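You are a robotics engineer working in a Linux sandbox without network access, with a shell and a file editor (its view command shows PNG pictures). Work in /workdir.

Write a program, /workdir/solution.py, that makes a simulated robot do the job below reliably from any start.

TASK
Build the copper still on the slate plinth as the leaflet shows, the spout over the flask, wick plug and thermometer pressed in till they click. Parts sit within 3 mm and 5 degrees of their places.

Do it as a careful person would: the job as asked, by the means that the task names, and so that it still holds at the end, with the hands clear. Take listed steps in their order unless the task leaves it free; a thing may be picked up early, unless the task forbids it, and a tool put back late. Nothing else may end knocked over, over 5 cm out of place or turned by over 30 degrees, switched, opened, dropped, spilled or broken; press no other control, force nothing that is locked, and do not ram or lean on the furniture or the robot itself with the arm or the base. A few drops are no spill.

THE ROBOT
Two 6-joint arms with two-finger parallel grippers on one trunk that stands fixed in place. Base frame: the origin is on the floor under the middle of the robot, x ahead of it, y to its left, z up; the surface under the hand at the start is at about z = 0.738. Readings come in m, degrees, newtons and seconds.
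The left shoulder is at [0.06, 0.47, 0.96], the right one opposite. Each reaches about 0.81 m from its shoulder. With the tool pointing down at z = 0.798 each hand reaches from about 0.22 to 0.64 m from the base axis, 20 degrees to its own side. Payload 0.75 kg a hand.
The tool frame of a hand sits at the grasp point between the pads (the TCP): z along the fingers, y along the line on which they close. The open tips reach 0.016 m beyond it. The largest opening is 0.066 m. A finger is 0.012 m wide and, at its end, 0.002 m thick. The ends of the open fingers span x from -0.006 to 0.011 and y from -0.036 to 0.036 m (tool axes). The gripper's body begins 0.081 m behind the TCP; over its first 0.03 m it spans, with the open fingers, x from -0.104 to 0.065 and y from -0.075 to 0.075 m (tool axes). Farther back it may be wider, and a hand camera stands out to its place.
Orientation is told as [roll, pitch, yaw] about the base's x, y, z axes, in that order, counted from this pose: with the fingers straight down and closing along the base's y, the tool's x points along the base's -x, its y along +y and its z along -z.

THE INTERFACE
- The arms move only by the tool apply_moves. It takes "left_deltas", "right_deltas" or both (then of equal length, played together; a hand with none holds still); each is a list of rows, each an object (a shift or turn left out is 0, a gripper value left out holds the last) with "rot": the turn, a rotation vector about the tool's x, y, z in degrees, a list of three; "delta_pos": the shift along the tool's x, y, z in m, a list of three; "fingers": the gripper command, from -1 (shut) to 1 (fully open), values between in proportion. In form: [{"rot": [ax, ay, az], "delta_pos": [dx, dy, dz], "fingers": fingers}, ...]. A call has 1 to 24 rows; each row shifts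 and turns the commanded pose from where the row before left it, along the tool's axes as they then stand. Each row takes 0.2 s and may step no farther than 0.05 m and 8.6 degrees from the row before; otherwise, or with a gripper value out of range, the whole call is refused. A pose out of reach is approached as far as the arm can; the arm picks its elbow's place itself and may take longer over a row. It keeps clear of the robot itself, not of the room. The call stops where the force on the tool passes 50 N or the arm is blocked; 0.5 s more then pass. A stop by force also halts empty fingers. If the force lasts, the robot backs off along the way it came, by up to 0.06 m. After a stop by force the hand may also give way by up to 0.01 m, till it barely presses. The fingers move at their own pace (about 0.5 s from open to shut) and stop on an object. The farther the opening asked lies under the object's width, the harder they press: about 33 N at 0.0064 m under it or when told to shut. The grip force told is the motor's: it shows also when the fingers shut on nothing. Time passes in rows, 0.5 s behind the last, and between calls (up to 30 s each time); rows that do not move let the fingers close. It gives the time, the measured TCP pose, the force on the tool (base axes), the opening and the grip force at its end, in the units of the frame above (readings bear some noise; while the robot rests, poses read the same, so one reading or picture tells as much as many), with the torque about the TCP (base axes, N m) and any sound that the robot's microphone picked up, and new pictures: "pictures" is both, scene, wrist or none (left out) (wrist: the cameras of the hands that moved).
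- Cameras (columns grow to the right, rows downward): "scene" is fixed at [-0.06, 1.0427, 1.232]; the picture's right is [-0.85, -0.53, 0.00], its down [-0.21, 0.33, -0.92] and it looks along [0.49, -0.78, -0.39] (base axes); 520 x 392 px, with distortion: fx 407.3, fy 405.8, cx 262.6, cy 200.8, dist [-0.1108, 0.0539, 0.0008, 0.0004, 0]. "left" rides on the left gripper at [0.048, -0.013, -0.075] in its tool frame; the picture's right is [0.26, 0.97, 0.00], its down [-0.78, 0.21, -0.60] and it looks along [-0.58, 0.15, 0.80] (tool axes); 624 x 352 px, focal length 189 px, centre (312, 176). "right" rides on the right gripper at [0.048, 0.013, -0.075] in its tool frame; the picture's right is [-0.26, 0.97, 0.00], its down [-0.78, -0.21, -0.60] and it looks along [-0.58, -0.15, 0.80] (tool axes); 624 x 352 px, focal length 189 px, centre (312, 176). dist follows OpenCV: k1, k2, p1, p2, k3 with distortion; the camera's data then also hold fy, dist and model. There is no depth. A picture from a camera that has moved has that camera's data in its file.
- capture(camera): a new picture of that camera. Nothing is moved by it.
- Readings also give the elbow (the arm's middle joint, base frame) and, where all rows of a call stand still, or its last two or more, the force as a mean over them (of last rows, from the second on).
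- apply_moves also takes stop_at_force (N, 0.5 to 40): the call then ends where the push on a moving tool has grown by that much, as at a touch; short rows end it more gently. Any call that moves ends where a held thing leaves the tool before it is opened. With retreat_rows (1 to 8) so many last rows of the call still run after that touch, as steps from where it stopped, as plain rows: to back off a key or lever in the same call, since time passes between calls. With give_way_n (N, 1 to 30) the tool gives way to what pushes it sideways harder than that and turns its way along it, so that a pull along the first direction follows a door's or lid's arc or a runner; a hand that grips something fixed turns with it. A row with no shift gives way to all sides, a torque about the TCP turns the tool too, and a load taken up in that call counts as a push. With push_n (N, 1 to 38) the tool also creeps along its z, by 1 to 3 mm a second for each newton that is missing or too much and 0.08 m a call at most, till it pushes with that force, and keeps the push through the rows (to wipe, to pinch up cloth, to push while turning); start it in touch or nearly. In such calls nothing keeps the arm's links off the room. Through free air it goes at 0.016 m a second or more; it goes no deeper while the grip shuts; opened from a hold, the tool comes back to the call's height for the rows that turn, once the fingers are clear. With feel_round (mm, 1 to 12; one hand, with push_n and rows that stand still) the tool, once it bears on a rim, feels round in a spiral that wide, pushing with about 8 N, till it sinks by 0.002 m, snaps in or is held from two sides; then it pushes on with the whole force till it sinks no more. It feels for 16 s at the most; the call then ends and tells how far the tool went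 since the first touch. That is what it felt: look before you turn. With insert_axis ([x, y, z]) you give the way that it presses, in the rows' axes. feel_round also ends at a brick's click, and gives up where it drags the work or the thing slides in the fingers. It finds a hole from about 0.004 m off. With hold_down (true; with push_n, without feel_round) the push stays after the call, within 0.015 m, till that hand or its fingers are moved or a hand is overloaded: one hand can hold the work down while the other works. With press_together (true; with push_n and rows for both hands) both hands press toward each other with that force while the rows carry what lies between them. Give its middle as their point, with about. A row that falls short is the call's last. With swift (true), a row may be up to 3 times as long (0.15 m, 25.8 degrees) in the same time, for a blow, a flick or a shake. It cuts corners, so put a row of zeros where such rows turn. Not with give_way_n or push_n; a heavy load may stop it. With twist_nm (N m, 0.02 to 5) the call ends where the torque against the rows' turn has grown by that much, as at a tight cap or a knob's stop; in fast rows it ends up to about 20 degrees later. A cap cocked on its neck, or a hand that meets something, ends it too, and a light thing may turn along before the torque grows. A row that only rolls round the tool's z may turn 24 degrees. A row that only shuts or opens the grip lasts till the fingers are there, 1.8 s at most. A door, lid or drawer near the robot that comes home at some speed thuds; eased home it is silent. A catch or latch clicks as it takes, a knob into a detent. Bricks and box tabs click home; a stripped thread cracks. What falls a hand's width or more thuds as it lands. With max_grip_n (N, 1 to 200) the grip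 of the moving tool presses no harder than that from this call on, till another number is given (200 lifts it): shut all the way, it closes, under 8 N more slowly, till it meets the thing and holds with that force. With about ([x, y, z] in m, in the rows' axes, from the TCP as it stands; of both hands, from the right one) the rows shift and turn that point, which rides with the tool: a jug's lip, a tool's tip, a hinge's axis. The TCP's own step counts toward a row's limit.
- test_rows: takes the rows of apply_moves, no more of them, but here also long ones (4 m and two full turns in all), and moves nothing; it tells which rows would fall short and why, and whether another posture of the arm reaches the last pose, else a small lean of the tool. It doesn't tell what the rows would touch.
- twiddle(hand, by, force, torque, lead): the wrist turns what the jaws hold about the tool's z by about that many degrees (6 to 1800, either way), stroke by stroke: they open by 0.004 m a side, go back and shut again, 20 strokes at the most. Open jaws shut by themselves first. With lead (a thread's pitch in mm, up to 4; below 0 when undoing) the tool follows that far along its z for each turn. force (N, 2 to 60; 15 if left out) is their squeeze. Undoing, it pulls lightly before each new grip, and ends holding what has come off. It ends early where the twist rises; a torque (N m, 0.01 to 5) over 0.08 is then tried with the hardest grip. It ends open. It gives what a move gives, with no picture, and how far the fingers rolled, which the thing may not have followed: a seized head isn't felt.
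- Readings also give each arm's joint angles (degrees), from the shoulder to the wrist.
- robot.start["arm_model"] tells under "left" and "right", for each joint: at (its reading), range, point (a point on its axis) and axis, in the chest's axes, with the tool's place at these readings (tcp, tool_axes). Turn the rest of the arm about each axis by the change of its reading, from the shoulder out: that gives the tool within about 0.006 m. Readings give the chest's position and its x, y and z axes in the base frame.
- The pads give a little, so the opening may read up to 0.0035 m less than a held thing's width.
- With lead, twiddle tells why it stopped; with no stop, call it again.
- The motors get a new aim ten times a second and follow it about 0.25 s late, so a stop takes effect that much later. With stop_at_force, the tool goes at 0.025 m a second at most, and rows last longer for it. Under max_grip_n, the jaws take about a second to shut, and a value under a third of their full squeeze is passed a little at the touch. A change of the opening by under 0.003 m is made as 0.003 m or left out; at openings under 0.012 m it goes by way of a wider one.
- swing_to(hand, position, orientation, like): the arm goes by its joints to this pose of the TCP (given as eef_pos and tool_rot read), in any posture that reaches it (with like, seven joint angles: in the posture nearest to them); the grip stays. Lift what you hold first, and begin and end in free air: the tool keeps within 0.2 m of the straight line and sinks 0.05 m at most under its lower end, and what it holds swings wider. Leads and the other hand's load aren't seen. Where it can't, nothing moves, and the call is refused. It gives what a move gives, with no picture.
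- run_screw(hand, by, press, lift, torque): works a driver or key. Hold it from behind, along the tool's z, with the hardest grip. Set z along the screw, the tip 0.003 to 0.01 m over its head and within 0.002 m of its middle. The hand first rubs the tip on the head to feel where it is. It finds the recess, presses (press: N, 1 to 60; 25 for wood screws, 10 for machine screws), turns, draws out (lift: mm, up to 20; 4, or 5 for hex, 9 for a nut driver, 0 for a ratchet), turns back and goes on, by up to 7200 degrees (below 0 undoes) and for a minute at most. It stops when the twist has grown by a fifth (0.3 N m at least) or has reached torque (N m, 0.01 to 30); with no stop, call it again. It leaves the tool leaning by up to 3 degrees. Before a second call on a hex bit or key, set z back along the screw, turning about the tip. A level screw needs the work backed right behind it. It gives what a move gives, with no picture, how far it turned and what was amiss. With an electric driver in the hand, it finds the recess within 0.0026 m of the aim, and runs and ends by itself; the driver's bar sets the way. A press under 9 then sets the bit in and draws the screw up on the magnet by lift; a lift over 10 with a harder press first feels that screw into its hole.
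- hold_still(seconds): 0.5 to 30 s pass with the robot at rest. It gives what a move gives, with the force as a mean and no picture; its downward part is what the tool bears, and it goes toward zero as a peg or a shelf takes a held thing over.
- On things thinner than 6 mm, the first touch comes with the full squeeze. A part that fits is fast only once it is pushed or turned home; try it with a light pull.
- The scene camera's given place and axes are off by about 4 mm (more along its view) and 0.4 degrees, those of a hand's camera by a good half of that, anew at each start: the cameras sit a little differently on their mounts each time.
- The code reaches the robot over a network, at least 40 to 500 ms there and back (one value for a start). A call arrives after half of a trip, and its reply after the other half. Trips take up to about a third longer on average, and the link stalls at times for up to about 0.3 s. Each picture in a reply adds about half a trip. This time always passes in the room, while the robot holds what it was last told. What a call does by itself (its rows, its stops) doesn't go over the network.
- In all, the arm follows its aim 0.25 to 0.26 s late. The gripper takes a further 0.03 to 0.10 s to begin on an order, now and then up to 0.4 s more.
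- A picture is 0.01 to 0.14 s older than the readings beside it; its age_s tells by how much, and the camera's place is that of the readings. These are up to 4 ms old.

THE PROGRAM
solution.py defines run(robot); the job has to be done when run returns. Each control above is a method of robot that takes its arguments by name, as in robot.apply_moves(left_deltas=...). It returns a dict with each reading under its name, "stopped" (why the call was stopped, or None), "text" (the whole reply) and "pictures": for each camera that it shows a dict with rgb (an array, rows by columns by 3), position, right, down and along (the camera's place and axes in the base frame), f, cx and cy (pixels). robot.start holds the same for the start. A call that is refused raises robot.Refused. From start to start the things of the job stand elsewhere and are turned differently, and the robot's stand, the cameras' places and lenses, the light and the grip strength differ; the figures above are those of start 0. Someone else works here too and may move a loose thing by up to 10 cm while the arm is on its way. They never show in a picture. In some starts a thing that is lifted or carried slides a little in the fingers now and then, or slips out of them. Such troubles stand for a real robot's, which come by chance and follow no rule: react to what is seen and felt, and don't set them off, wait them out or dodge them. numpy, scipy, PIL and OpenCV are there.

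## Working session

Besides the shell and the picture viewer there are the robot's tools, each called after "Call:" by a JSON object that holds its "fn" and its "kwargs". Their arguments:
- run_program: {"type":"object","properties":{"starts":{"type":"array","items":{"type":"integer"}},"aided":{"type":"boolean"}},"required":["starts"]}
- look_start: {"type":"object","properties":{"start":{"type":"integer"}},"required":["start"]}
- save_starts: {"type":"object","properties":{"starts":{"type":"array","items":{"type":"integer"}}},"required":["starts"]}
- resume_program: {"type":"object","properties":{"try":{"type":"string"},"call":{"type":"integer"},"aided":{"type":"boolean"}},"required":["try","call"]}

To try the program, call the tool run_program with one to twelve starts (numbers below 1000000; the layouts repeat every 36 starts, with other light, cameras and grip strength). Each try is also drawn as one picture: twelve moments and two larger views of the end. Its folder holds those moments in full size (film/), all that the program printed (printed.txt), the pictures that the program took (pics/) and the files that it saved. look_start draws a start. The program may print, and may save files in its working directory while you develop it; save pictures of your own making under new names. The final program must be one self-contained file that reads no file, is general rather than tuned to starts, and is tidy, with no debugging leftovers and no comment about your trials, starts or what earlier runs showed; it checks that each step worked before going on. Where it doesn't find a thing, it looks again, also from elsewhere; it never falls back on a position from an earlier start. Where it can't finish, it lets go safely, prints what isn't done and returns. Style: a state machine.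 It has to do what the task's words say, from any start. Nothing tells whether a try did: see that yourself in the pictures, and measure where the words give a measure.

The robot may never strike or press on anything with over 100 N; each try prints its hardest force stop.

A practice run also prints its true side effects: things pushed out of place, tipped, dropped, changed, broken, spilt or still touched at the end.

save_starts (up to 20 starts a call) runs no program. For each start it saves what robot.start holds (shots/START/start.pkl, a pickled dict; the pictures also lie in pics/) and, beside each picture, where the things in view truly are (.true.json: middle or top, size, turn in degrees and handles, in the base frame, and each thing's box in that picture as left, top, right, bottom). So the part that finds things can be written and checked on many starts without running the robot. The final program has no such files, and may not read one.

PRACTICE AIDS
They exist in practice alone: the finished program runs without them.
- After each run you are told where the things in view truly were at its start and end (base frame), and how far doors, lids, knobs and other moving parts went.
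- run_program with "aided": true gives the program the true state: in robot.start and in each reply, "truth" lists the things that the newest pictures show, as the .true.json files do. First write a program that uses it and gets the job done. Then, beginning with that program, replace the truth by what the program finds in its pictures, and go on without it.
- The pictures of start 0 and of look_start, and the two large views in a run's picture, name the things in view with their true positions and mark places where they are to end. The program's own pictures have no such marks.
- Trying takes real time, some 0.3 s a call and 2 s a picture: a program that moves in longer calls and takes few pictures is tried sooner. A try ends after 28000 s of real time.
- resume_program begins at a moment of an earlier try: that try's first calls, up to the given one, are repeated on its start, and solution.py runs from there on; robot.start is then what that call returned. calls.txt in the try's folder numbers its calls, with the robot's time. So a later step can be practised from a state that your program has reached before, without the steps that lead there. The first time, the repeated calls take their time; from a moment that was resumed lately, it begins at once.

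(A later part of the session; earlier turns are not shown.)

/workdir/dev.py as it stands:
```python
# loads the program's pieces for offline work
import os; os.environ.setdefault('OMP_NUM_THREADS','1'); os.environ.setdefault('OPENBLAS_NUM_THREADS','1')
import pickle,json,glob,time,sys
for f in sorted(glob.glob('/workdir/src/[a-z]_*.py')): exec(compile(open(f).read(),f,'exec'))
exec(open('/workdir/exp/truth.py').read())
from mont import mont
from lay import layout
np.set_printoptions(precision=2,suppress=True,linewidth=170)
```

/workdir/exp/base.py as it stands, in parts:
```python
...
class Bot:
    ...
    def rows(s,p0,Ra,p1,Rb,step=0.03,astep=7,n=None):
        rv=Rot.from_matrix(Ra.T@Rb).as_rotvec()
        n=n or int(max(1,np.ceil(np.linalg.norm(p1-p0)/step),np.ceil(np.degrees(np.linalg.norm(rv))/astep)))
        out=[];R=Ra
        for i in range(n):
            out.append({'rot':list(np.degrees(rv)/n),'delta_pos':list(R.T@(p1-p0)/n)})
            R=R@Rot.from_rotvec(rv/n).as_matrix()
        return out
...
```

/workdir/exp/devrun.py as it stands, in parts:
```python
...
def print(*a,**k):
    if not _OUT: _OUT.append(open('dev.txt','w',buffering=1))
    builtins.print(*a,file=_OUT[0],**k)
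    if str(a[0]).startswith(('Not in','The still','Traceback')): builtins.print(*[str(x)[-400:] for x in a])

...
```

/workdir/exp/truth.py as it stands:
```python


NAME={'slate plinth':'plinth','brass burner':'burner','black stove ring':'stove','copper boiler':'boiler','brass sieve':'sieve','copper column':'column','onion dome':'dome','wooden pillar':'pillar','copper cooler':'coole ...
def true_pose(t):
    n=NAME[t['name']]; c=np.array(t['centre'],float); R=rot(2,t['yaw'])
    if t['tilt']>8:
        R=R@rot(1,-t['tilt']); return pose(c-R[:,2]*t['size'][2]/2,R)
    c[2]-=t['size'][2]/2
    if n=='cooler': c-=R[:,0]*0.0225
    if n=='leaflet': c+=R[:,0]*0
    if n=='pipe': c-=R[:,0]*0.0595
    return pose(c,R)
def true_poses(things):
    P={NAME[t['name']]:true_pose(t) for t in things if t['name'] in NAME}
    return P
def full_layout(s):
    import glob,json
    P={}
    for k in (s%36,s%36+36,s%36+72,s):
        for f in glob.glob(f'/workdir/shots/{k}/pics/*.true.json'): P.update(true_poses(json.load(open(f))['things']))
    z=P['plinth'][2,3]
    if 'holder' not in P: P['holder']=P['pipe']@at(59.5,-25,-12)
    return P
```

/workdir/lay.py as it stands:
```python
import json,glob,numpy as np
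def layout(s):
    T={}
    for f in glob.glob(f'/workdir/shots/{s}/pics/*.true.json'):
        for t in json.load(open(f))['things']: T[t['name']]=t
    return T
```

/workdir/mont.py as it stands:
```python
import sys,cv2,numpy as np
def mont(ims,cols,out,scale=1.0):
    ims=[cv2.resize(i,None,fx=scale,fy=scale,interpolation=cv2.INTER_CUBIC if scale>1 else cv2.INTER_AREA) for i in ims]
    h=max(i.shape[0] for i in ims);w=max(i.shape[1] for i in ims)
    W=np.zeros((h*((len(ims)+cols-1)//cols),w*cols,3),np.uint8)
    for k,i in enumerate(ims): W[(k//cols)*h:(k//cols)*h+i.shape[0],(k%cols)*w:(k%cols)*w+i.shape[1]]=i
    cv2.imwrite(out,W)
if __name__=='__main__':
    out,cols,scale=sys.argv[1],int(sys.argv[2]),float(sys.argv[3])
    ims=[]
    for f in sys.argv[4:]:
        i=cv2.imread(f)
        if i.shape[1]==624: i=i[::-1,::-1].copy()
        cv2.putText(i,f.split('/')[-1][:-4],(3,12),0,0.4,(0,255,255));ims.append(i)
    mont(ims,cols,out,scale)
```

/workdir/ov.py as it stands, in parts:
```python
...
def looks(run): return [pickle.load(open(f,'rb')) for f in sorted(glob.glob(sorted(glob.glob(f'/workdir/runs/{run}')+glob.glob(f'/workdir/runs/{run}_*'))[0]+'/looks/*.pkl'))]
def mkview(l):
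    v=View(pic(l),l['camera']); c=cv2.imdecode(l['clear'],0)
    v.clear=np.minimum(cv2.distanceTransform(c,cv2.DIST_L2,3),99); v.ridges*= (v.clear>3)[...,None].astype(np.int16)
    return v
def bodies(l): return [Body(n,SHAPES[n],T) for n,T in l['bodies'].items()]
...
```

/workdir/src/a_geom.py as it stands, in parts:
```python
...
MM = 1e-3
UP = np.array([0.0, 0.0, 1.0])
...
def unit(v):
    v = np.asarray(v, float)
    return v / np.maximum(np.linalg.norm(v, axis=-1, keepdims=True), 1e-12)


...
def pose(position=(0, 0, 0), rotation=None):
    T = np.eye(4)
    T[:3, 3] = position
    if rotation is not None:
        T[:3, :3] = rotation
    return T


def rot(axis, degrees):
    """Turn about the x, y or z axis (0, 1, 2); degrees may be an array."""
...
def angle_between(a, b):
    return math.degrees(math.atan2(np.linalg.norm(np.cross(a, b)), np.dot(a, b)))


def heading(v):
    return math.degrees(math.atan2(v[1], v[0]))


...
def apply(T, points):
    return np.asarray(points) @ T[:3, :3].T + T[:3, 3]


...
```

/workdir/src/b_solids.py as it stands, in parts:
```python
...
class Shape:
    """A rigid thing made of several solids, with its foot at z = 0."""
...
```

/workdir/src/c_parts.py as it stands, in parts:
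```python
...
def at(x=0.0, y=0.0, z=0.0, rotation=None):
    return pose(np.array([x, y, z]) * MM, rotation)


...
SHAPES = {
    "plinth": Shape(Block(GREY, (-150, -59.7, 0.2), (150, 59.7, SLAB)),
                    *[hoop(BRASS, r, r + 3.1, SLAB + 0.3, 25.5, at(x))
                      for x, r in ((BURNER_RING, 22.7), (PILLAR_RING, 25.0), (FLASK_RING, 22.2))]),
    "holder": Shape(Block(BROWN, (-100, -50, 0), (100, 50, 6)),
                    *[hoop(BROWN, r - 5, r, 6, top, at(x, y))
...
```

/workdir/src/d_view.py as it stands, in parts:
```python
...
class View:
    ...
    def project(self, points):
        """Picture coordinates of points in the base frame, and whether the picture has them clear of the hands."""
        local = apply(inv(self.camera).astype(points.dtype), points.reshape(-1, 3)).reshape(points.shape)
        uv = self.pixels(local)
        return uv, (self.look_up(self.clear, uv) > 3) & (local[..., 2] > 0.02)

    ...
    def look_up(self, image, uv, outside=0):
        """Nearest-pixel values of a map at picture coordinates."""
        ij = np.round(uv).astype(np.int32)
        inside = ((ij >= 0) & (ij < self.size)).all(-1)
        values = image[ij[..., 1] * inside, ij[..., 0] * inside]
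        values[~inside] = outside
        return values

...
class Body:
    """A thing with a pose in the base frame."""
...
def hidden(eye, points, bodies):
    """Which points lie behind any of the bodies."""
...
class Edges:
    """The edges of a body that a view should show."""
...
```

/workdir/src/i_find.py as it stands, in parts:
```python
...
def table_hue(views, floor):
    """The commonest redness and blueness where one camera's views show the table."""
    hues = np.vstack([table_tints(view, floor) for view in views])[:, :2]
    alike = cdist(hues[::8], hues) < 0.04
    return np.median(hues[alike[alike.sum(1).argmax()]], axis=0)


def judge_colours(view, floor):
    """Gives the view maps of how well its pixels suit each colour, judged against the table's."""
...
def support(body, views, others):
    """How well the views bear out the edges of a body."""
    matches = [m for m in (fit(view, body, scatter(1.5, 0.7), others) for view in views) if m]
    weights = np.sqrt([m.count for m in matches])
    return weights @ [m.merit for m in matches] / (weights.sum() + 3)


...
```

```bash
cd /workdir && grep -n "cooler" runs/036_start90/dev.txt | cut -c1-210 | head -70; cat exp/devrun.py | head -120
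```

```text
34:   find cooler YES *6mm 20,48@26,-48t0*6mm 39,24@31,-5t0 30,15@49,21t0 5s
471:approach cooler call 644 t=1003 real=898 right onto=pillar risk=0 cost=3.6 q=[ -8.   4. 142.   1.  49.   3.]
475:grasp cooler call 650 t=1017 real=904
479:lift cooler call 657 t=1026 real=910
481:carry cooler call 659 t=1030 real=913
484:recover cooler call 660 t=1033 real=915
485:survey cooler call 664 t=1038 real=918
509:calibrate cooler call 710 t=1106 real=957
510:review cooler call 710 t=1106 real=958
512:search cooler call 710 t=1106 real=959
513:   find cooler no  36,12@32,-42t0*12mm 21,12@41,-32t0 18,6@23,-60t0 42,42@33,-42t89*14mm 34,42@33,-42t89*14mm 34,42@33,-42t89*14mm 24s
514:inspect cooler call 710 t=1106 real=986
521:search cooler call 718 t=1146 real=1002
522:   find cooler YES *14mm 26,28@32,-3t0 34,10@36,-45t0 19,10@43,-36t0 48,38@33,-42t89*14mm 39,39@33,-42t89*14mm 38,38@33,-42t89*14mm 31s
524:search cooler call 718 t=1146 real=1037
525:choose cooler call 718 t=1146 real=1039
526:approach cooler call 718 t=1146 real=1065 right onto=table risk=0 cost=7.2 q=[ 11.  31. 107.  -6.  69.  -1.]
529:grasp cooler call 721 t=1179 real=1079
533:lift cooler call 729 t=1190 real=1084
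535:carry cooler call 731 t=1193 real=1088
538:set_down cooler call 734 t=1201 real=1095
541:release cooler call 742 t=1209 real=1101
542:check cooler call 745 t=1214 real=1103
544:choose cooler call 746 t=1214 real=1105
545:approach cooler call 746 t=1214 real=1106 right onto=pillar risk=0 cost=3.0 q=[ 59.  22. 109.   0.  48. -22.]
548:grasp cooler call 750 t=1224 real=1111
552:lift cooler call 756 t=1232 real=1116
554:carry cooler call 758 t=1235 real=1118
557:align cooler call 761 t=1240 real=1122
563:insert cooler call 773 t=1258 real=1137
568:lower cooler call 784 t=1271 real=1147
573:release cooler call 793 t=1280 real=1159
574:check cooler call 796 t=1285 real=1162
578:choose cooler call 798 t=1287 real=1165
579:approach coil call 798 t=1287 real=1166 right onto=cooler risk=0 cost=0.6 q=[61. 38. 76.  0. 67. -0.]


# ======================= development wrapper
import pickle, time, os, json, traceback
np.set_printoptions(precision=1, suppress=True, linewidth=170)
DEV=dict(aided=True, resume=None, stop=None)
#DEVOPTS
import builtins
_OUT=[]
def print(*a,**k):
    if not _OUT: _OUT.append(open('dev.txt','w',buffering=1))
    builtins.print(*a,file=_OUT[0],**k)
    if str(a[0]).startswith(('Not in','The still','Traceback')): builtins.print(*[str(x)[-400:] for x in a])

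def overlay(view, bodies, k=2):
    im=cv2.resize((255*(view.rgb[:,:,::-1]/255.)**.75).astype(np.uint8),None,fx=k,fy=k,interpolation=cv2.INTER_CUBIC)
    for b in bodies:
        e=Edges(view,b,[o for o in bodies if o is not b]); s=e.support(view)
        for (x,y),q in zip((e.uv+.5)*k-.5,s): cv2.circle(im,(int(round(x)),int(round(y))),0,(255,255,0) if q>.4 else (255,0,255),-1)
    return im[::-1,::-1].copy()

class Logged:
    def __init__(s, robot):
        s.r=robot; s.start=robot.start; s.Refused=robot.Refused; s.log=[]; s.n=0; s.truth={}; s.fresh={}; s.pic=None; s.t=0; s.centres={}
        s.see(robot.start)
    def see(s,r):
        if r.get('truth'):
            s.fresh=true_poses(r['truth']); s.truth.update(s.fresh); s.raw=r['truth']; s.centres.update({NAME[t['name']]:t['centre'] for t in s.raw if t['name'] in NAME})
    def __getattr__(s, name):
        if name.startswith('__'): raise AttributeError(name)
        def f(**k):
            try: r=getattr(s.r,name)(**k)
            except s.Refused as e: print('  REFUSED',name,str(e)[:300]); raise
            s.n+=1; s.t=r.get('time_s',s.t)
            if k.get('pictures'): s.see(r); s.pic=r['pictures']['left' if 'left_deltas' in k else 'right']
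            if r.get('stopped') or 'out of reach' in r['text']: print('  STOPPED',s.n,r.get('stopped'),[l for l in r['text'].split('\n') if 'reach' in l])
            snd=[l for l in r['text'].split('\n') if 'sound' in l.lower() or 'heard' in l.lower() or 'click' in l.lower() or 'thud' in l.lower()]
            if snd: print('  SOUND',s.n,snd)
            s.log.append((s.n,name,k,{a:b for a,b in r.items() if a!='pictures'})); return r
        return f

LOOKS=[]; NOTES=[]
_fit=fit
def fit(view,body,*a,**k):
    m=_fit(view,body,*a,**k)
    if len(NOTES)<60: NOTES.append((body.name,None if m is None else (round(float(m.support),2),m.count,round(m.surprise))))
    return m
_look=World.look
def look(self,arm,slack=None):
    NOTES.clear(); t0=time.process_time(); view,seen=_look(self,arm,slack); R=self.robot; t1=time.process_time()
    LOOKS.append(dict(n=R.n,hand=arm.hand,pic=R.pic,camera=view.camera,clear=(view.clear>0),bodies={b.name:b.T for b in self.bodies()},truth=dict(R.fresh),raw=getattr(R,'raw',None),state=STATE[0],q=[a.q for a in self.arms],opening=[a.opening for a in self.arms],tools=[a.T for a in self.arms],mounts=[a.camera.local for a in self.arms],floor=self.table.T[2,3],step=JOB[0].step and JOB[0].step.name))
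    l=LOOKS.pop(); l['clear']=cv2.imencode('.png',l['clear'].astype(np.uint8))[1]; l['pic']=dict(l['pic'],rgb=cv2.imencode('.png',l['pic']['rgb'])[1]); os.makedirs('looks',exist_ok=True); pickle.dump(l,open(f'looks/{R.n:04d}.pkl','wb'))
    j=JOB[0]; focus=[j.step.name,j.step.base] if j.step else []
    o=' '.join(f'{n[:4]}{m}' for n,m in NOTES if n in focus or (m and m[0]<.3 and m[1]>50))
    if j.step and j.step.name in R.fresh:
        ref='plinth' if STATE[0] in('approach','grasp','lift') else j.step.base
        if ref in R.truth:
            e=(j.part.T[:3,3]-self.things[ref].T[:3,3])-(R.truth[j.step.name][:3,3]-R.truth[ref][:3,3]); o+=f' | err vs {ref[:4]} {e*1e3}'
        o+=f" tilt {angle_between(j.part.T[:3,2],UP):.1f}/{[t['tilt'] for t in R.raw if NAME.get(t['name'])==j.step.name]}"
    print(f'   look {R.n} {arm.hand[0]} {t1-t0:.1f}s',o.replace(', ',','))
    return view,seen
World.look=look
_settle=Arm.settle
def settle(self,goal,point,*a,**k):
    n=self.robot.n; r=_settle(self,goal,point,*a,**k); m=self.miss(goal,apply(self.T,point)); print(f'   settle {self.robot.n-n}x',m[:3]*1e3,np.degrees(m[3:])); return r
Arm.settle=settle
_line=Arm.line
def line(self,goal,pace=.5,learn=True):
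    _line(self,goal,pace,learn)
    if not learn: m=self.miss(goal,self.T[:3,3]); print(f'   line {self.robot.n} at',JOB[0].offset() if self.load else np.r_[m[:3]*1e3,np.degrees(m[3:])],f'behind {-m[2]*1e3:.1f}','F',self.wrench[:3])
Arm.line=line
_push=Arm.push
def push(self,force,point,anchor):
    r=_push(self,force,point,anchor); print(f'   push {self.robot.n} at',JOB[0].offset() if self.load else (self.T[:3,3]-anchor[:3,3])*1e3,f'F {self.bearing():.1f} {self.wrench[2]}'); return r
Arm.push=push
OFF=lambda a: JOB[0].offset() if a.load else (apply(a.T,[.0036,0,.016])-apply(JOB[0].part.T,[0,0,JOB[0].step.head*MM]))/MM
_sink=Arm.sink; _command=Arm.command; TRACE=[]
def command(self,aims,pace=1.):
    r=_command(self,aims,pace)
    if TRACE: TRACE.append('%.1f,%.1f,%.1f(o%.2f F%.1f)'%(*OFF(self),self.aim[1]-self.q[1]-self.lead[0,1],self.bearing()))
    return r
Arm.command=command
def sink(self,point,drop):
    TRACE.append('%.1f,%.1f,%.1f(F%.1f)'%(*OFF(self),self.bearing()))
    try: r=_sink(self,point,drop); print(f'   sink {self.robot.n} {r}',*TRACE); return r
    finally: TRACE.clear()
Arm.sink=sink
_travel=Arm.travel
def travel(self,route):
    _travel(self,route); print(f'   travel {self.hand[0]} {len(route)} ->',np.round(self.angles),'off',self.angles-route[-1])
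Arm.travel=travel
_stray=World.stray
def stray(self,thing,views):
    r=_stray(self,thing,views)
    if r is not None: print('   stray',thing.name,(r.T[:3,3]-thing.T[:3,3])*1e3,round(angle_between(r.T[:3,2],thing.T[:3,2])))
    if STATE[0]!='check': return r
    R=self.robot; st=JOB[0].step
    if st.name in R.fresh and st.base in R.truth and (not JOB[0].leg or JOB[0].leg.final): print('   true seat',st.name[:4],[t['tilt'] for t in R.raw if NAME.get(t['name'])==st.name],(R.truth[st.name][:3,3]-R.truth[st.base][:3,3])@R.truth['plinth'][:3,:3]*1e3-st.seat[:3,3]*1e3,'pl',(apply(inv(R.truth['plinth']),R.truth[st.name][:3,3])-(inv(self.things['plinth'].T)@drawn_place(self,st))[:3,3])*1e3,'est',(thing.T[:3,3]-drawn_place(self,st)[:3,3])@R.truth['plinth'][:3,:3]*1e3)
    return r
World.stray=stray
STATE=['']; JOB=[None]; GROUND=[None,None]

_picture=World.picture
def picture(self,arm):
    v=_picture(self,arm); R=self.robot; v.n=R.n
    if STATE[0]=='survey':
        os.makedirs('sv',exist_ok=True); pickle.dump(dict(n=R.n,hand=arm.hand,q=[a.q for a in self.arms],opening=[a.opening for a in self.arms],pic=dict(R.pic,rgb=cv2.imencode('.png',R.pic['rgb'])[1]),truth=getattr(R,'raw',None)),open(f'sv/{R.n:04d}.pkl','wb'))
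    return v
World.picture=picture
def star(W,b):
    R=W.robot
    if b.name not in R.centres or 'plinth' not in R.truth: return ''
    d=np.linalg.norm(apply(W.things['plinth'].T@inv(R.truth['plinth']),R.centres[b.name])-b.middle)
    return f'*{d*1e3:.0f}mm' if d<.03 else ''
def told(W,f): return f'{f.contrast*100:.0f},{f.support*100:.0f}@{f.body.middle[0]*100:.0f},{f.body.middle[1]*100:.0f}t{angle_between(f.body.T[:3,2],UP):.0f}'+star(W,f.body)
FINDS=[]
_finds=Finder.finds
def finds(self,thing,rests):
    r=_finds(self,thing,rests); FINDS.extend(r); return r
Finder.finds=finds
```

```bash
cd /workdir && sed -i 's/^def finds(self,thing,rests):/def finds(self,thing,rests,count):/; s/r=_finds(self,thing,rests);/r=_finds(self,thing,rests,count);/' exp/devrun.py; sed -n 520,590p runs/036_start90/dev.txt | cut -c1-170; cat ov.py | head -50; cat > z.py <<'E'
from ov import *
for f in sorted(glob.glob('runs/036_start90/looks/0[78]*.pkl')):
    l=pickle.load(open(f,'rb'))
    if l['n']>830 or 'cooler' not in l['bodies']: continue
    t=[t for t in l['raw'] if NAME.get(t['name'])=='cooler']; p=[t for t in l['raw'] if NAME.get(t['name'])=='plinth']
    T=l['bodies']['cooler']
    print(l['n'],l['state'],l['hand'][0],'x',T[:3,0],'yaw %.0f'%heading(T[:3,0]),'true', t and ('%.0f'%heading(l['truth']['cooler'][:3,0]),t[0]['tilt']))
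E
python z.py
```

```text
   look 718 r 0.2s  | err vs pill [ -3.7 -75.6  45.3] tilt 7.7/[82]
search cooler call 718 t=1146 real=1002
   find cooler YES *14mm 26,28@32,-3t0 34,10@36,-45t0 19,10@43,-36t0 48,38@33,-42t89*14mm 39,39@33,-42t89*14mm 38,38@33,-42t89*14mm 31s
   review 23 []
search cooler call 718 t=1146 real=1037
choose cooler call 718 t=1146 real=1039
approach cooler call 718 t=1146 real=1065 right onto=table risk=0 cost=7.2 q=[ 11.  31. 107.  -6.  69.  -1.]
   travel r 1 -> [ 12.  24. 105.  -6.  79.  -2.] off [ 0.4  1.3 -0.2 -0.2 -0.1  0.1]
   look 721 r 0.2s cool(0.52,269,1) cool(0.51,272,0) | err vs plin [-20.9 -73.2  -4.1] tilt 82.6/[82]
grasp cooler call 721 t=1179 real=1079
   look 723 r 0.1s cool(0.52,268,1) | err vs plin [-20.8 -73.2  -4.1] tilt 82.6/[82]
   settle 2x [-0.2  0.6  0.3] [-0.4  0.7  0.1]
   settle 2x [ 0.6 -0.2  0.8] [-0.2 -0.   0.1]
lift cooler call 729 t=1190 real=1084
   look 731 r 0.2s cool(0.49,226,4) cool(0.49,230,3) | err vs plin [-20.8 -72.8  -3.5] tilt 81.5/[81]
carry cooler call 731 t=1193 real=1088
   travel r 2 -> [  39.   36.   90.   41.   92. -140.] off [-0.2 -0.2 -0.1 -0.1 -0.  -0. ]
   look 734 r 0.2s cool(0.33,229,9) cool(0.4,238,1) | err vs pill [-1.7  1.6 -0.8] tilt 1.4/[1]
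set_down cooler call 734 t=1201 real=1095
   settle 1x [1.6 1.1 0.4] [ 0.1 -0.1  0. ]
   sink 742 True 0.3,0.5,4.1(F-4.8) 0.1,0.2,2.5(o0.22 F-2.1) -1.7,-0.9,0.2(o0.05 F-3.2) -2.2,-0.9,-0.7(o0.13 F-2.4) -2.6,-0.3,-1.0(o0.30 F-0.3) -4.6,-0.3,-0.8(o0.37 F3.1)
release cooler call 742 t=1209 real=1101
check cooler call 745 t=1214 real=1103
   look 746 r 0.1s cool(0.57,273,2) | err vs pill [-2.3  2.4 -0.5] tilt 0.1/[0]
choose cooler call 746 t=1214 real=1105
approach cooler call 746 t=1214 real=1106 right onto=pillar risk=0 cost=3.0 q=[ 59.  22. 109.   0.  48. -22.]
   travel r 2 -> [ 59.  16. 106.   1.  58. -22.] off [-0.2 -0.4  0.   0.5  0.7  0. ]
   look 750 r 0.3s cool(0.43,382,4) cool(0.44,380,1) pill(0.63,157,1) | err vs plin [-2.2  1.3  0.4] tilt 0.2/[0]
grasp cooler call 750 t=1224 real=1111
   look 752 r 0.1s cool(0.42,401,2) pill(0.66,123,0) | err vs plin [-2.2  1.   0.5] tilt 0.2/[0]
   settle 1x [ 0.3 -0.3 -0.7] [ 0.   0.  -0.2]
   settle 1x [-0.2  0.1  0.9] [0.3 0.1 0.3]
lift cooler call 756 t=1232 real=1116
   look 758 r 0.3s cool(0.34,369,3) cool(0.33,370,1) pill(0.67,108,0) | err vs plin [-2.7 -0.1  1.4] tilt 1.2/[1]
carry cooler call 758 t=1235 real=1118
   travel r 2 -> [ 44.  29.  67.  -1.  84. -69.] off [ 0.1 -0.2  0.7  0.1 -0.3  0.6]
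   look 761 r 0.2s cool(0.39,370,2) cool(0.39,367,1) pill(0.3,45,0) | err vs pill [-0.5 -1.4 -0.1] tilt 0.5/[0]
align cooler call 761 t=1240 real=1122
   travel l 2 -> [-81.  53.  48.  56.  72. -34.] off [ 1.2  1.4 -2.3 -0.6  0.7  2.2]
   look 765 l 0.2s pill(0.63,272,0) cool(0.51,133,1) cool(0.51,128,1) | err vs pill [-0.5 -1.4  0.1] tilt 0.4/[0]
   settle 5x [-1.3 -0.4 -1.3] [0.3 0.1 0.2]
   look 772 r 0.2s cool(0.4,373,1) cool(0.41,378,0) pill(0.68,29,2) | err vs pill [-0.3 -0.7  0. ] tilt 0.4/[1]
   look 773 l 0.2s pill(0.58,243,1) cool(0.47,145,2) cool(0.48,152,4) | err vs pill [-0.2 -0.8  0. ] tilt 0.4/[1]
insert cooler call 773 t=1258 real=1137
   look 776 r 0.3s cool(0.4,374,0) cool(0.41,368,2) pillNone | err vs pill [-1.  -0.9  0.3] tilt 1.0/[1]
   look 777 l 0.2s pill(0.58,205,1) cool(0.55,145,2) cool(0.57,159,0) | err vs pill [-1.1 -0.9  0.2] tilt 0.9/[1]
   settle 3x [ 0.2 -0.3 -1.3] [-0.1 -0.3 -0. ]
   sink 784 False 0.5,0.9,13.3(F-4.8) 0.7,1.6,10.6(o-0.04 F-3.0) -0.0,1.1,7.1(o-0.17 F-3.1) -0.2,0.7,5.2(o-0.06 F-3.4) -0.7,0.4,2.7(o-0.09 F-2.7)
lower cooler call 784 t=1271 real=1147
   look 785 r 0.3s cool(0.38,369,1) cool(0.39,374,3) | err vs pill [-1.2 -1.4  0.1] tilt 1.1/[1]
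   look 786 l 0.2s pill(0.61,170,1) cool(0.5,137,1) cool(0.5,137,1) | err vs pill [-1.4 -1.5  0.3] tilt 1.1/[1]
   settle 7x [-0.2 -0.2  0.4] [ 0.5 -1.   0.1]
   sink 793 False -0.4,0.6,0.9(F-4.2)
release cooler call 793 t=1280 real=1159
check cooler call 796 t=1285 real=1162
   look 797 r 0.2s cool(0.62,389,1) | err vs pill [-0.3 -0.2 -0.3] tilt 0.0/[0]
   look 798 l 0.1s cool(0.46,203,2) pill(0.61,152,1) | err vs pill [-0.2 -0.3 -0.2] tilt 0.1/[0]
   true seat cool [0] [-0.3  0.4  0.3] pl [-1.3  0.8 -0.2] est [-0.2  0.8  0.5]
choose cooler call 798 t=1287 real=1165
approach coil call 798 t=1287 real=1166 right onto=cooler risk=0 cost=0.6 q=[61. 38. 76.  0. 67. -0.]
   travel l 2 -> [ -3. -47. 126.   2.  70.  -4.] off [-2.9 -1.7  1.5  2.5 -0.4 -3.7]
   travel r 2 -> [61. 34. 73. -0. 72.  0.] off [ 0.1 -0.3  0.2 -0.1  0.   0.1]
   look 805 r 0.2s coil(0.58,323,1) coil(0.59,323,1) cool(0.7,110,6) | err vs plin [-1.   0.3  1. ] tilt 0.1/[0]
grasp coil call 805 t=1306 real=1175
   look 807 r 0.1s coil(0.55,322,2) cool(0.59,81,2) | err vs plin [-1.1  0.2  1. ] tilt 0.1/[0]
   settle 0x [-0.6  0.3  1.6] [-0.2  0.2 -0. ]
   settle 3x [-0.4  0.4  0.5] [ 0.1 -0.   0. ]
lift coil call 812 t=1315 real=1180
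   look 814 r 0.2s coil(0.57,254,1) coil(0.57,251,0) cool(0.71,108,3) | err vs plin [-0.8  0.7  1.7] tilt 0.2/[0]
carry coil call 814 t=1317 real=1182
   travel r 2 -> [ 43.  31.  47.  -0. 102.   0.] off [-0.1  0.  -0.8 -0.   0.4  0.1]
from dev import *
def pic(l): return dict(l['pic'],rgb=cv2.imdecode(l['pic']['rgb'],1))
def looks(run): return [pickle.load(open(f,'rb')) for f in sorted(glob.glob(sorted(glob.glob(f'/workdir/runs/{run}')+glob.glob(f'/workdir/runs/{run}_*'))[0]+'/looks/*.pkl'))]
def mkview(l):
    v=View(pic(l),l['camera']); c=cv2.imdecode(l['clear'],0)
    v.clear=np.minimum(cv2.distanceTransform(c,cv2.DIST_L2,3),99); v.ridges*= (v.clear>3)[...,None].astype(np.int16)
    return v
def bodies(l): return [Body(n,SHAPES[n],T) for n,T in l['bodies'].items()]
def crop(v,point,half=50,k=5,bs=(),gamma=.7,dots=True):
    uv=v.pixels(apply(inv(v.camera),point)); x,y=np.round(uv).astype(int)
    pad=cv2.copyMakeBorder(v.rgb,400,400,400,400,cv2.BORDER_CONSTANT)
    x=int(np.clip(x,-300,900)); y=int(np.clip(y,-300,650))
    im=pad[y+400-half:y+400+half,x+400-half:x+400+half]
    im=cv2.resize((255*(im[:,:,::-1]/255.)**gamma).astype(np.uint8),None,fx=k,fy=k,interpolation=cv2.INTER_CUBIC)
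    if dots:
      for b in bs:
        e=Edges(v,b,[o for o in bs if o is not b]); s=e.support(v)
        for (a,c),q in zip((e.uv-[x-half,y-half]+.5)*k-.5,s): cv2.circle(im,(int(round(a)),int(round(c))),1 if k>3 else 0,(255,255,0) if q>.4 else (255,0,255),-1)
    return im[::-1,::-1].copy()
def label(im,t):
    cv2.putText(im,str(t),(3,14),0,.5,(0,255,255)); return im
if __name__=='__main__':
    run,name,half,k=sys.argv[1],sys.argv[2],int(sys.argv[3]),int(sys.argv[4]); ns=[int(a) for a in sys.argv[5:] if a.isdigit()]
    L=looks(run); ims=[]
    for l in L:
        if l['n'] in ns:
            v=mkview(l); bs=bodies(l); p=[b for b in bs if b.name==name][0].middle
            if 'both' in sys.argv: ims.append(label(crop(v,p,half,k,bs,dots=False),l['n']))
            ims.append(label(crop(v,p,half,k,bs,dots='raw' not in sys.argv),l['n']))
    mont(ims,max(1,1600//(2*half*k)),'v/o.png')
721 approach r x [-0.25  0.92 -0.31] yaw 105 true ('109', 82)
723 grasp r x [-0.25  0.92 -0.31] yaw 105 true ('109', 82)
731 lift r x [-0.24  0.92 -0.32] yaw 105 true ('110', 81)
734 carry r x [-0.5  -0.87 -0.  ] yaw -120 true ('-91', 1)
746 check r x [-0.51 -0.86 -0.  ] yaw -121 true ('-92', 0)
750 approach r x [-0.52 -0.86 -0.  ] yaw -121 true ('-92', 0)
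752 grasp r x [-0.52 -0.86  0.  ] yaw -121 true ('-92', 0)
758 lift r x [-0.53 -0.85  0.02] yaw -122 true ('-92', 1)
761 carry r x [-0.01 -1.    0.01] yaw -90 true ('-60', 0)
765 align l x [-0.01 -1.    0.  ] yaw -90 true ('-60', 0)
772 align r x [ 0.   -1.    0.01] yaw -90 true ('-59', 1)
773 align l x [ 0. -1.  0.] yaw -90 true ('-59', 1)
776 insert r x [ 0.01 -1.    0.01] yaw -90 true ('-59', 1)
777 insert l x [ 0.01 -1.    0.01] yaw -90 true ('-59', 1)
785 lower r x [ 0.   -1.    0.01] yaw -90 true ('-59', 1)
786 lower l x [ 0.   -1.    0.01] yaw -90 true ('-59', 1)
797 check r x [ 0. -1. -0.] yaw -90 true ('-59', 0)
798 check l x [ 0. -1. -0.] yaw -90 true ('-59', 0)
805 approach r x [ 0. -1. -0.] yaw -90 true ('-59', 0)
807 grasp r x [ 0. -1.  0.] yaw -90 true ('-59', 0)
814 lift r x [ 0. -1.  0.] yaw -90 true ('-59', 0)
817 carry r x [ 0.01 -1.    0.  ] yaw -90 true ('-59', 0)
821 align l x [ 0.01 -1.    0.  ] yaw -90 true ('-59', 0)
825 align r x [ 0.01 -1.    0.  ] yaw -89 true ('-59', 0)
826 align l x [ 0.01 -1.    0.  ] yaw -89 true ('-59', 0)
829 insert r x [ 0.01 -1.    0.  ] yaw -89 true ('-59', 0)
830 insert l x [ 0.01 -1.    0.  ] yaw -89 true ('-59', 0)
```

```bash
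cd /workdir && cat src/d_view.py; sed -n '/^class Shape/,$p' src/b_solids.py
```

```text
# ---------------------------------------------------------------- pictures

def packed(image):
    return np.round(np.clip(image, -7.9, 7.9) * 4096).astype(np.int16)


def sample(image, u, v):
    """Values of a packed map between its pixels."""
    return cv2.remap(image, u.astype(np.float32), v.astype(np.float32), cv2.INTER_LINEAR,
                     borderMode=cv2.BORDER_REPLICATE) / np.float32(4096)


class View:
    """A hand camera's picture, with the camera's pose and the maps that models are matched with."""

    def __init__(self, picture, camera, hands=()):
        self.rgb, self.camera = picture["rgb"], camera
        self.f, self.centre = picture["f"] * 1.003, np.array([picture["cx"], picture["cy"]]) - 0.5
        self.size = np.array(self.rgb.shape[1::-1])
        blind = np.zeros(self.rgb.shape[:2], np.uint8)
        for piece in hands:
            local = apply(inv(camera), piece)
            if local[:, 2].mean() > 0.012:
                cv2.fillConvexPoly(blind, cv2.convexHull(np.round(self.pixels(local)).astype(np.int32)), 1)
        self.clear = np.minimum(cv2.distanceTransform(1 - blind, cv2.DIST_L2, 3), 99).round().astype(np.uint8)
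        smooth = cv2.GaussianBlur(self.rgb.astype(np.float32), (0, 0), 0.7)
        level = cv2.GaussianBlur(smooth.mean(2), (0, 0), 2.0) + 14.0
        soft = cv2.GaussianBlur(smooth, (0, 0), 1.5) + 14.0
        slopes = []
        for dx, dy in ((1, 0), (0, 1)):
            d = cv2.Sobel(smooth, cv2.CV_32F, dx, dy, scale=1 / 8)
            rel = d / soft
            slopes.append(cv2.merge([0.7 * d.mean(2) / level, 1.3 * (rel[..., 0] - rel[..., 1]),
                                     0.7 * (rel[..., 2] - rel[..., 1])]))
        gx, gy = slopes
        self.gx, self.gy = packed(gx), packed(gy)
        xx, yy, xy = (gx ** 2).sum(2), (gy ** 2).sum(2), (gx * gy).sum(2)
        power = xx + yy
        self.grain = max(0.006, 1.6 * math.sqrt(np.percentile(power[self.clear > 4], 40)))
        scale = 1.6 * cv2.GaussianBlur(power, (0, 0), 1.6) + (2 * self.grain) ** 2
        self.ridges = packed(cv2.merge([(xx - yy) / scale, 2 * xy / scale]) * (self.clear > 3)[..., None])
        self.arm = self.q = self.colours = None
        self._blurred = {}

    def pixels(self, points):
        """Picture coordinates of points given in the camera's frame."""
        return points[..., :2] / np.maximum(points[..., 2:], 0.004) * self.f + self.centre

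    def project(self, points):
        """Picture coordinates of points in the base frame, and whether the picture has them clear of the hands."""
        local = apply(inv(self.camera).astype(points.dtype), points.reshape(-1, 3)).reshape(points.shape)
        uv = self.pixels(local)
        return uv, (self.look_up(self.clear, uv) > 3) & (local[..., 2] > 0.02)

    def rays(self, uv):
        """Unit rays through pixels, in the base frame."""
        return unit(np.c_[(uv - self.centre) / self.f, np.ones(len(uv))]) @ self.camera[:3, :3].T

    def look_up(self, image, uv, outside=0):
        """Nearest-pixel values of a map at picture coordinates."""
        ij = np.round(uv).astype(np.int32)
        inside = ((ij >= 0) & (ij < self.size)).all(-1)
        values = image[ij[..., 1] * inside, ij[..., 0] * inside]
        values[~inside] = outside
        return values

    def blurred(self, sigma):
        if sigma not in self._blurred:
            self._blurred[sigma] = packed(cv2.GaussianBlur(self.ridges / np.float32(4096), (0, 0), sigma) * math.hypot(1, sigma / 1.2))
        return self._blurred[sigma]


@dataclass
class Body:
    """A thing with a pose in the base frame."""
    name: str
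    shape: Shape
    T: np.ndarray

    def at(self, T):
        return Body(self.name, self.shape, T)

    @property
    def middle(self):
        return apply(self.T, self.shape.middle)

    @property
    def bottom(self):
        return apply(self.T, np.vstack([self.shape.points, self.shape.creases[:, :3]]))[:, 2].min()

    def hit(self, eye, rays):
        return self.shape.hit(apply(inv(self.T), eye), rays @ self.T[:3, :3])


def hidden(eye, points, bodies):
    """Which points lie behind any of the bodies."""
    reach = np.linalg.norm(points - eye, axis=1)
    rays = (points - eye) / reach[:, None]
    out = np.zeros(len(points), bool)
    for body in bodies:
        out |= body.hit(eye, rays) < reach - 0.8 * MM
    return out


class Edges:
    """The edges of a body that a view should show."""

    def __init__(self, view, body, others=(), cell=2.5):
        eye, back = view.camera[:3, 3], inv(view.camera)
        points, across, out = body.shape.outline(apply(inv(body.T), eye))
        points, across, out = apply(body.T, points), across @ body.T[:3, :3].T, out @ body.T[:3, :3].T
        local = apply(back, points)
        uv = view.pixels(local)
        inside = (local[:, 2] > 0.015) & ((uv > 2) & (uv < view.size - 3)).all(1)
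        k = np.flatnonzero(inside & (view.look_up(view.clear, uv) > 4))
        flat = (across @ view.camera[:3, :3])[:, :2]
        key = np.c_[uv[k] // cell, (local[k, 2] // 0.01), flat[k, 0] > 0] @ [1, 1e3, 1e6, 1e9]
        k = k[np.unique(key, return_index=True)[1]]
        k = k[~hidden(eye, points[k] + 0.35 * MM * out[k], [body, *others])]
        self.points, self.across, self.uv, self.normal = points[k], across[k], uv[k], unit(flat[k])
        self.gain = view.f / (local[k, 2] * np.maximum(np.linalg.norm(flat[k], axis=1), 0.1))

    def __len__(self):
        return len(self.points)

    def doubled(self):
        n = self.normal
        return np.c_[n[:, 0] ** 2 - n[:, 1] ** 2, 2 * n[:, 0] * n[:, 1]]

    def strength(self, view, reach):
        """The picture's edge strength along each normal, in half pixels out to reach."""
        steps = np.arange(-reach, reach + 0.1, 0.5)
        n = self.normal
        u, v = (self.uv[:, k:k + 1] + n[:, k:k + 1] * steps for k in (0, 1))
        nx, ny = n[:, :1, None], n[:, 1:, None]
        gx = sum(sample(view.gx, u - s * n[:, 1:], v + s * n[:, :1]) for s in (-1, 0, 1)) / 3
        gy = sum(sample(view.gy, u - s * n[:, 1:], v + s * n[:, :1]) for s in (-1, 0, 1)) / 3
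        along, aside = ((gx * nx + gy * ny) ** 2).sum(2), ((gy * nx - gx * ny) ** 2).sum(2)
        return steps, np.sqrt(np.maximum(along - 2 * aside, 0)) * (view.look_up(view.clear, np.dstack([u, v])) > 2)

    def peaks(self, view, reach):
        """Offsets and weights of the strength's peaks along each normal."""
        steps, e = self.strength(view, reach)
        a, b, c = e[:, :-2], e[:, 1:-1], e[:, 2:]
        peak = (b > a) & (b >= c)
        offset = steps[1:-1] + 0.25 * (c - a) / np.maximum(2 * b - a - c, 1e-9) * peak
        weight = peak * b * b / (b * b + (2 * view.grain) ** 2) * (b / (e.max(1, keepdims=True) + 1e-9)) ** 0.5
        best = np.argsort(-weight, axis=1)[:, :4]
        return np.take_along_axis(offset, best, 1), np.take_along_axis(weight, best, 1)

    def support(self, view):
        """How well each edge point is borne out by the picture, 0 to 1."""
        if not len(self):
            return np.zeros(0)
        offset, weight = self.peaks(view, 3)
        return (weight * np.exp(-0.5 * (offset / 0.8) ** 2)).max(1)

    def jacobian(self, pivot):
        return self.gain[:, None] * np.c_[self.across, np.cross(self.points - pivot, self.across)]
class Shape:
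    """A rigid thing made of several solids, with its foot at z = 0."""

    def __init__(self, *solids, spacing=3):
        self.solids = solids
        clouds = [s.cloud(spacing * MM) for s in solids]
        self.points = np.vstack([apply(s.frame, c[:, :3]) for s, c in zip(solids, clouds)])
        self.normals = np.vstack([c[:, 3:] @ s.frame[:3, :3].T for s, c in zip(solids, clouds)])
        self.colour = np.concatenate([np.full(len(c), s.colour) for s, c in zip(solids, clouds)])
        self.low, self.high = self.points.min(0) - 0.5 * MM, self.points.max(0) + 0.5 * MM
        self.middle, self.weight = (self.low + self.high) / 2, self.points.mean(0)
        self.radius = np.linalg.norm(self.points - self.middle, axis=1).max() + 3 * MM
        self.back = [inv(s.frame) for s in solids]
        self.creases = np.vstack([np.hstack([apply(s.frame, s.creases[:, :3]),
                                             s.creases[:, 3:6] @ s.frame[:3, :3].T,
                                             s.creases[:, 6:] @ s.frame[:3, :3].T]) for s in solids])

    def outline(self, eye):
        """Edge points, normals of the planes through eye and edge, and outward directions."""
        p, tangent, out = self.creases[:, :3], self.creases[:, 3:6], self.creases[:, 6:]
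        across = unit(np.cross(tangent, p - eye))
        across *= np.where((across * out).sum(1, keepdims=True) < 0, -1, 1)
        rows = [np.hstack([p, across, out])]
        for solid, back in zip(self.solids, self.back):
            p, n = solid.limb(apply(back, eye))
            n = n @ back[:3, :3]
            rows.append(np.hstack([apply(solid.frame, p), n, n]))
        rows = np.vstack(rows)
        return rows[:, :3], rows[:, 3:6], rows[:, 6:]

    def hit(self, eye, rays):
        """How far along each unit ray the thing is met (inf where it is missed)."""
        to = self.middle - eye
        near = np.flatnonzero(to @ to - (rays @ to) ** 2 < self.radius ** 2)
        depth = np.full(len(rays), np.inf)
        if len(near):
            depth[near] = self.depths(eye, rays[near]).min(0)
        return depth

    def depths(self, eye, rays):
        """The same for each of its solids."""
        return np.array([s.hit(apply(back, eye), rays @ back[:3, :3].T) for s, back in zip(self.solids, self.back)])

    def distance(self, points, beyond):
        """Distance from the surface; where it is beyond the given values, a lower bound."""
        d = box_distance(points, self.low, self.high)
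        near = d < beyond
        if near.any():
            d[near] = np.min([s.distance(apply(back, points[near])) for s, back in zip(self.solids, self.back)], axis=0)
        return d
```

```bash
cd /workdir && cat > t20.py <<'E'
# spout score curves
from ov import *
import types
SPOUT=Shape(*SHAPES['cooler'].solids[1:])
out=[]
runs=sorted(r for r in os.listdir('runs') if r[:3] in('024','025','029','030','031','036') and os.path.isdir(f'runs/{r}/looks'))
for run in runs[int(sys.argv[1])::2]:
    L=looks(run); hue={}
    C=[l for l in L if l['step']=='cooler' and l['state'] in('approach','grasp','lift','carry','align','check') and 'cooler' in l['truth'] and 'cooler' in l['bodies']]
    if not C: continue
    for h in('left','right'): hue[h]=table_hue([mkview(l) for l in L if l['hand']==h][::8],C[0]['floor'])
    for l in C:
        v=mkview(l); v.arm=types.SimpleNamespace(hue=hue[l['hand']]); judge_colours(v,l['floor'])
        bs=bodies(l); c=[b for b in bs if b.name=='cooler'][0]; others=[b for b in bs if b is not c]
        t0=time.process_time(); rows=[]
        for s in np.arange(-180,180,2):
            T=c.T@pose(rotation=rot(2,s)); e=Edges(v,Body('s',SPOUT,T),others+[c.at(T)])
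            p=apply(T,np.c_[np.linspace(33,71,12),np.zeros(12),np.linspace(20.8,18.2,12)]*MM); eye=v.camera[:3,3]; p=p+unit(eye-p)*.004
            uv,seen=v.project(p); seen&=~hidden(eye,p,others+[c.at(T)])
            col=v.look_up(v.colours,uv)[seen].astype(float)
            rows.append((len(e),e.support(v).sum(),seen.sum(),*(col.sum(0) if seen.any() else np.zeros(6))))
        out.append(dict(run=run,n=l['n'],state=l['state'],hand=l['hand'],rows=np.array(rows),tilt=angle_between(c.T[:3,2],UP),true=(heading(l['truth']['cooler'][:3,0])-heading(c.T[:3,0])+180)%360-180,t=time.process_time()-t0))
pickle.dump(out,open(f'cache/spout{sys.argv[1]}.pkl','wb'))
E
time (python t20.py 0 & python t20.py 1; wait)
cat > z.py <<'E'
from dev import *
D=pickle.load(open('cache/spout0.pkl','rb'))+pickle.load(open('cache/spout1.pkl','rb'))
S=np.arange(-180,180,2); print(len(D),np.mean([d['t'] for d in D]))
for run in sorted({d['run'] for d in D}):
    o=[]
    for d in D:
        if d['run']!=run or d['tilt']>20: continue
        r=d['rows']; sc=r[:,1]*(.3+.7*r[:,4]/np.maximum(r[:,2],1))-.1*r[:,0]
        near=np.abs(S-d['true'])<7; k=np.argmax(np.where(near,sc,-99))
        o.append(f"{d['state'][:2]}{d['hand'][0]} {sc[k]:.0f}/{sc[~near].max():.0f}@{S[k]-d['true']:.0f}")
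        last=d['true']
    print(run[:3]+run[9:],'%.0f'%last,*o)
E
python z.py
```

```text
224 0.35576334979017893
02438 -0 apr 3/1@0 grr 4/3@0 lir 11/1@0 car 12/0@0 all 19/3@0 alr 12/0@1 all 24/1@1 chr 7/1@-0 chl 23/1@0
02440 1 apr 0/0@5 grr 0/0@-3 lir 0/0@-7 car 0/0@-5 all 24/17@-3 alr 0/0@-7 all 28/10@1 chr 0/0@-6 chl 23/2@-1
02441 -1 apr 20/2@0 grr 19/0@0 lir 22/0@1 car 23/0@1 all 16/3@-1 alr 23/4@0 all 18/2@0 chr 21/6@1 chl 11/2@-1
02572 -0 apl 32/0@-0 grl 31/1@-0 lil 40/0@1 cal 31/3@1 alr 20/25@-1 all 24/0@0 alr 24/17@-2 chl 24/0@0 chr 31/11@0
02573 10 apr 23/0@1 grr 26/0@1 lir 30/1@0 car 28/0@-1 all 8/16@5 alr 32/0@-1 all 12/16@-1 chr 31/0@-0 chl 17/17@-6
02579 5 apr 9/-1@1 grr 7/-0@1 lir 0/0@-5 car 0/0@-7 all 26/4@-0 alr 0/0@-7 all 28/1@-0 cal 0/0@-6 chl 7/-0@1
02975 0 apr 4/0@0 grr 6/0@0 apr 5/1@0 grr 4/0@0 lir 11/0@0 car 8/0@-0 all 11/5@-0 alr 8/1@0 all 10/1@0 chr 7/0@-0 chl 9/6@-0
02977 -1 apr 18/-1@1 grr 17/1@1 lir 23/0@1 car 20/0@2 all 15/15@-4 alr 17/1@1 all 18/8@-3 chr 21/5@1 chl 18/5@-3
02978 -0 apr 28/0@1 grr 29/0@1 lir 19/0@0 car 18/0@1 chr 15/0@-1 apl 11/0@-1 grl 18/1@-0 lil 27/1@-0 cal 30/1@1 alr 0/0@-1 all 25/0@0 alr 0/0@0 chl 22/1@0 chr 0/0@2
02979 -1 apr 9/-1@1 grr 8/0@1 lir 0/0@-6 car 0/0@-5 all 25/5@1 alr 0/0@-6 all 22/4@1 chr 4/-1@1 chl 23/0@1
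03080 -1 apr 11/0@-2 grr 17/0@0 lir 35/0@2 car 35/1@1 all 13/11@-5 alr 33/0@1 all 15/0@-1 chr 25/2@2 chl 16/1@1
03088 -0 apr 12/-1@0 grr 12/-0@0 lir 12/1@-0 car 12/0@0 all 13/1@-0 alr 11/0@0 all 21/1@0 chr 14/0@-0 chl 25/1@0
03091 -0 apr 3/-0@-1 grr 2/-0@-1 lir 0/0@-7 car 0/1@-7 all 4/6@1 alr 0/8@-7 all 10/2@1 chr 4/6@-0 chl 9/0@0
03093 1 apr 8/-1@2 grr 12/-0@2 lir 0/0@-6 car 0/0@-6 all 21/15@-1 alr 0/0@-5 all 23/18@-4 chr 9/-0@-1 chl 21/5@-1
031104 0 apr 10/-0@0 grr 9/0@0 lir 1/1@-1 car 1/2@-0 all 0/1@-6 alr 1/0@0 all 41/27@-4 chr 11/-1@-0 chl 51/5@-2
03180 -1 apr 10/0@0 grr 13/0@0 lir 36/0@2 car 35/0@1 all 18/3@-5 alr 33/0@1 all 16/1@-1 chr 25/2@2 chl 17/1@1
03181 0 apr 8/-0@-3 grr 3/0@-1 lir 0/0@1 car 0/4@-1 all 0/1@-7 alr 1/1@-4 all 0/0@-6 chr 21/3@0 chl 0/0@-6
03186 -0 apr 18/-0@1 grr 15/-0@1 lir 15/0@2 car 29/0@1 all 0/3@-5 alr 31/0@1 all 33/5@3 chr 26/0@0 chl 39/6@0
03687 1 apr 9/0@-0 grr 13/0@-0 lir 6/0@-1 car 8/0@-0 all 0/1@-6 alr 10/0@0 all 40/27@-2 chr 13/-0@-1 chl 41/25@-3
03690 31 apr 2/-1@4 grr 0/-0@0 lir 0/0@-6 car 22/3@-1 chr 0/0@-7 apr 18/0@1 grr 21/0@1 lir 18/0@0 car 13/0@2 all 3/0@-0 alr 16/0@1 all 4/2@-1 chr 21/0@-1 chl 7/3@-1
03692 3 apr 0/0@-6 grr 0/0@-6 lir 0/1@-5 car 0/0@-6 chr 8/-1@-1 apr 3/0@-1 grr 1/1@-1 lir 0/0@-1 car 0/0@-1 all 11/9@1 alr 0/0@-3 all 15/8@5 chr 0/0@-3 chl 13/6@5
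03695 -1 apr 14/-0@1 grr 16/-0@1 lir 12/1@1 car 3/0@0 all 7/4@0 alr 9/0@0 all 5/2@0 chr 15/-0@1 chl 6/1@-1
real	2m36.859s
user	4m14.244s
sys	0m13.378s
```

```bash
cd /workdir && cat > z.py <<'E'
from dev import *
D=pickle.load(open('cache/spout0.pkl','rb'))+pickle.load(open('cache/spout1.pkl','rb'))
S=np.arange(-180,180,2)
for run in ('025_start73','025_start79','036_start92','030_start91','031_start81'):
    o=[]
    for d in D:
        if d['run']!=run: continue
        r=d['rows']; sc=r[:,1]*(.3+.7*r[:,4]/np.maximum(r[:,2],1))-.1*r[:,0]; k=sc.argmax()
        o.append(f"{d['n']}{d['state'][:2]}{d['hand'][0]} {d['true']:.0f} (best {S[k]} {sc[k]:.0f} n{r[k,0]:.0f} s{r[k,1]/max(r[k,0],1):.2f} c{r[k,4]/max(r[k,2],1):.1f})")
    print(run,*o)
E
python z.py
```

```text
025_start73 640apr -1 (best 0 23 n52 s0.55 c1.0) 642grr -1 (best 0 26 n55 s0.58 c1.0) 650lir -0 (best 0 30 n60 s0.60 c1.0) 652car 11 (best 10 28 n57 s0.61 c1.0) 656all 11 (best 20 16 n32 s0.60 c1.0) 659alr 11 (best 10 32 n60 s0.64 c1.0) 660all 11 (best -10 16 n38 s0.51 c1.0) 691chr 10 (best 10 31 n55 s0.68 c1.0) 692chl 10 (best 4 17 n43 s0.54 c0.9)
025_start79 637apr -1 (best 0 9 n12 s0.84 c1.0) 639grr -1 (best 0 7 n11 s0.76 c1.0) 646lir -1 (best -176 0 n0 s0.00 c0.0) 650car -1 (best -176 0 n0 s0.00 c0.0) 653all 0 (best 0 26 n52 s0.60 c1.0) 667alr 1 (best -180 0 n0 s0.00 c0.0) 668all 0 (best 0 28 n50 s0.66 c1.0) 747apl 1 (best 6 12 n31 s0.49 c1.0) 749grl 1 (best 6 9 n26 s0.48 c0.9) 756lil 0 (best -26 0 n3 s0.80 c0.0) 759cal 6 (best -22 0 n0 s0.00 c0.0) 770chl 5 (best 6 7 n14 s0.63 c1.0)
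036_start92 749apr 0 (best -12 0 n5 s0.55 c0.0) 751grr 0 (best -16 0 n5 s0.52 c0.0) 758lir 1 (best -12 1 n4 s0.78 c0.0) 824apr -1 (best 0 17 n35 s0.64 c0.9) 826grr -1 (best 0 6 n18 s0.61 c0.6) 834lir 1 (best 120 3 n55 s0.41 c0.1) 837car 0 (best -176 0 n0 s0.00 c0.0) 847chr 1 (best 0 8 n14 s0.81 c0.7) 854apr 1 (best 0 3 n7 s0.53 c1.0) 856grr 1 (best 98 1 n5 s0.87 c0.0) 863lir 1 (best 0 0 n5 s0.58 c0.0) 867car 1 (best 0 0 n5 s0.59 c0.0) 870all 1 (best 2 11 n27 s0.59 c0.8) 873alr 3 (best 0 0 n6 s0.60 c0.0) 874all 3 (best 8 15 n31 s0.64 c0.8) 904chr 3 (best 0 0 n1 s0.90 c0.0) 905chl 3 (best 8 13 n30 s0.58 c0.9)
030_start91 915apr -1 (best -2 3 n13 s0.51 c0.5) 917grr -1 (best -2 2 n7 s0.45 c0.6) 923lir -1 (best -172 0 n3 s0.37 c0.0) 926car -1 (best -156 1 n34 s0.22 c0.4) 929all -1 (best 32 6 n10 s0.80 c0.8) 934alr -1 (best -160 8 n28 s0.40 c0.9) 935all -1 (best 0 10 n27 s0.76 c0.5) 963chr 0 (best -26 6 n17 s0.56 c0.7) 964chl -0 (best 0 9 n26 s0.81 c0.3)
031_start81 864apr -1 (best -4 8 n33 s0.41 c0.8) 866grr -1 (best -2 3 n21 s0.27 c1.0) 875lir -1 (best -100 0 n17 s0.18 c0.4) 878car -1 (best 162 4 n20 s0.30 c0.9) 881all -1 (best -54 1 n6 s0.97 c0.0) 886alr -2 (best -6 1 n4 s0.74 c0.5) 887all -2 (best 8 0 n5 s0.51 c0.0) 908chr -0 (best 0 21 n26 s0.90 c1.0) 909chl 0 (best -54 0 n5 s0.60 c0.0)
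```

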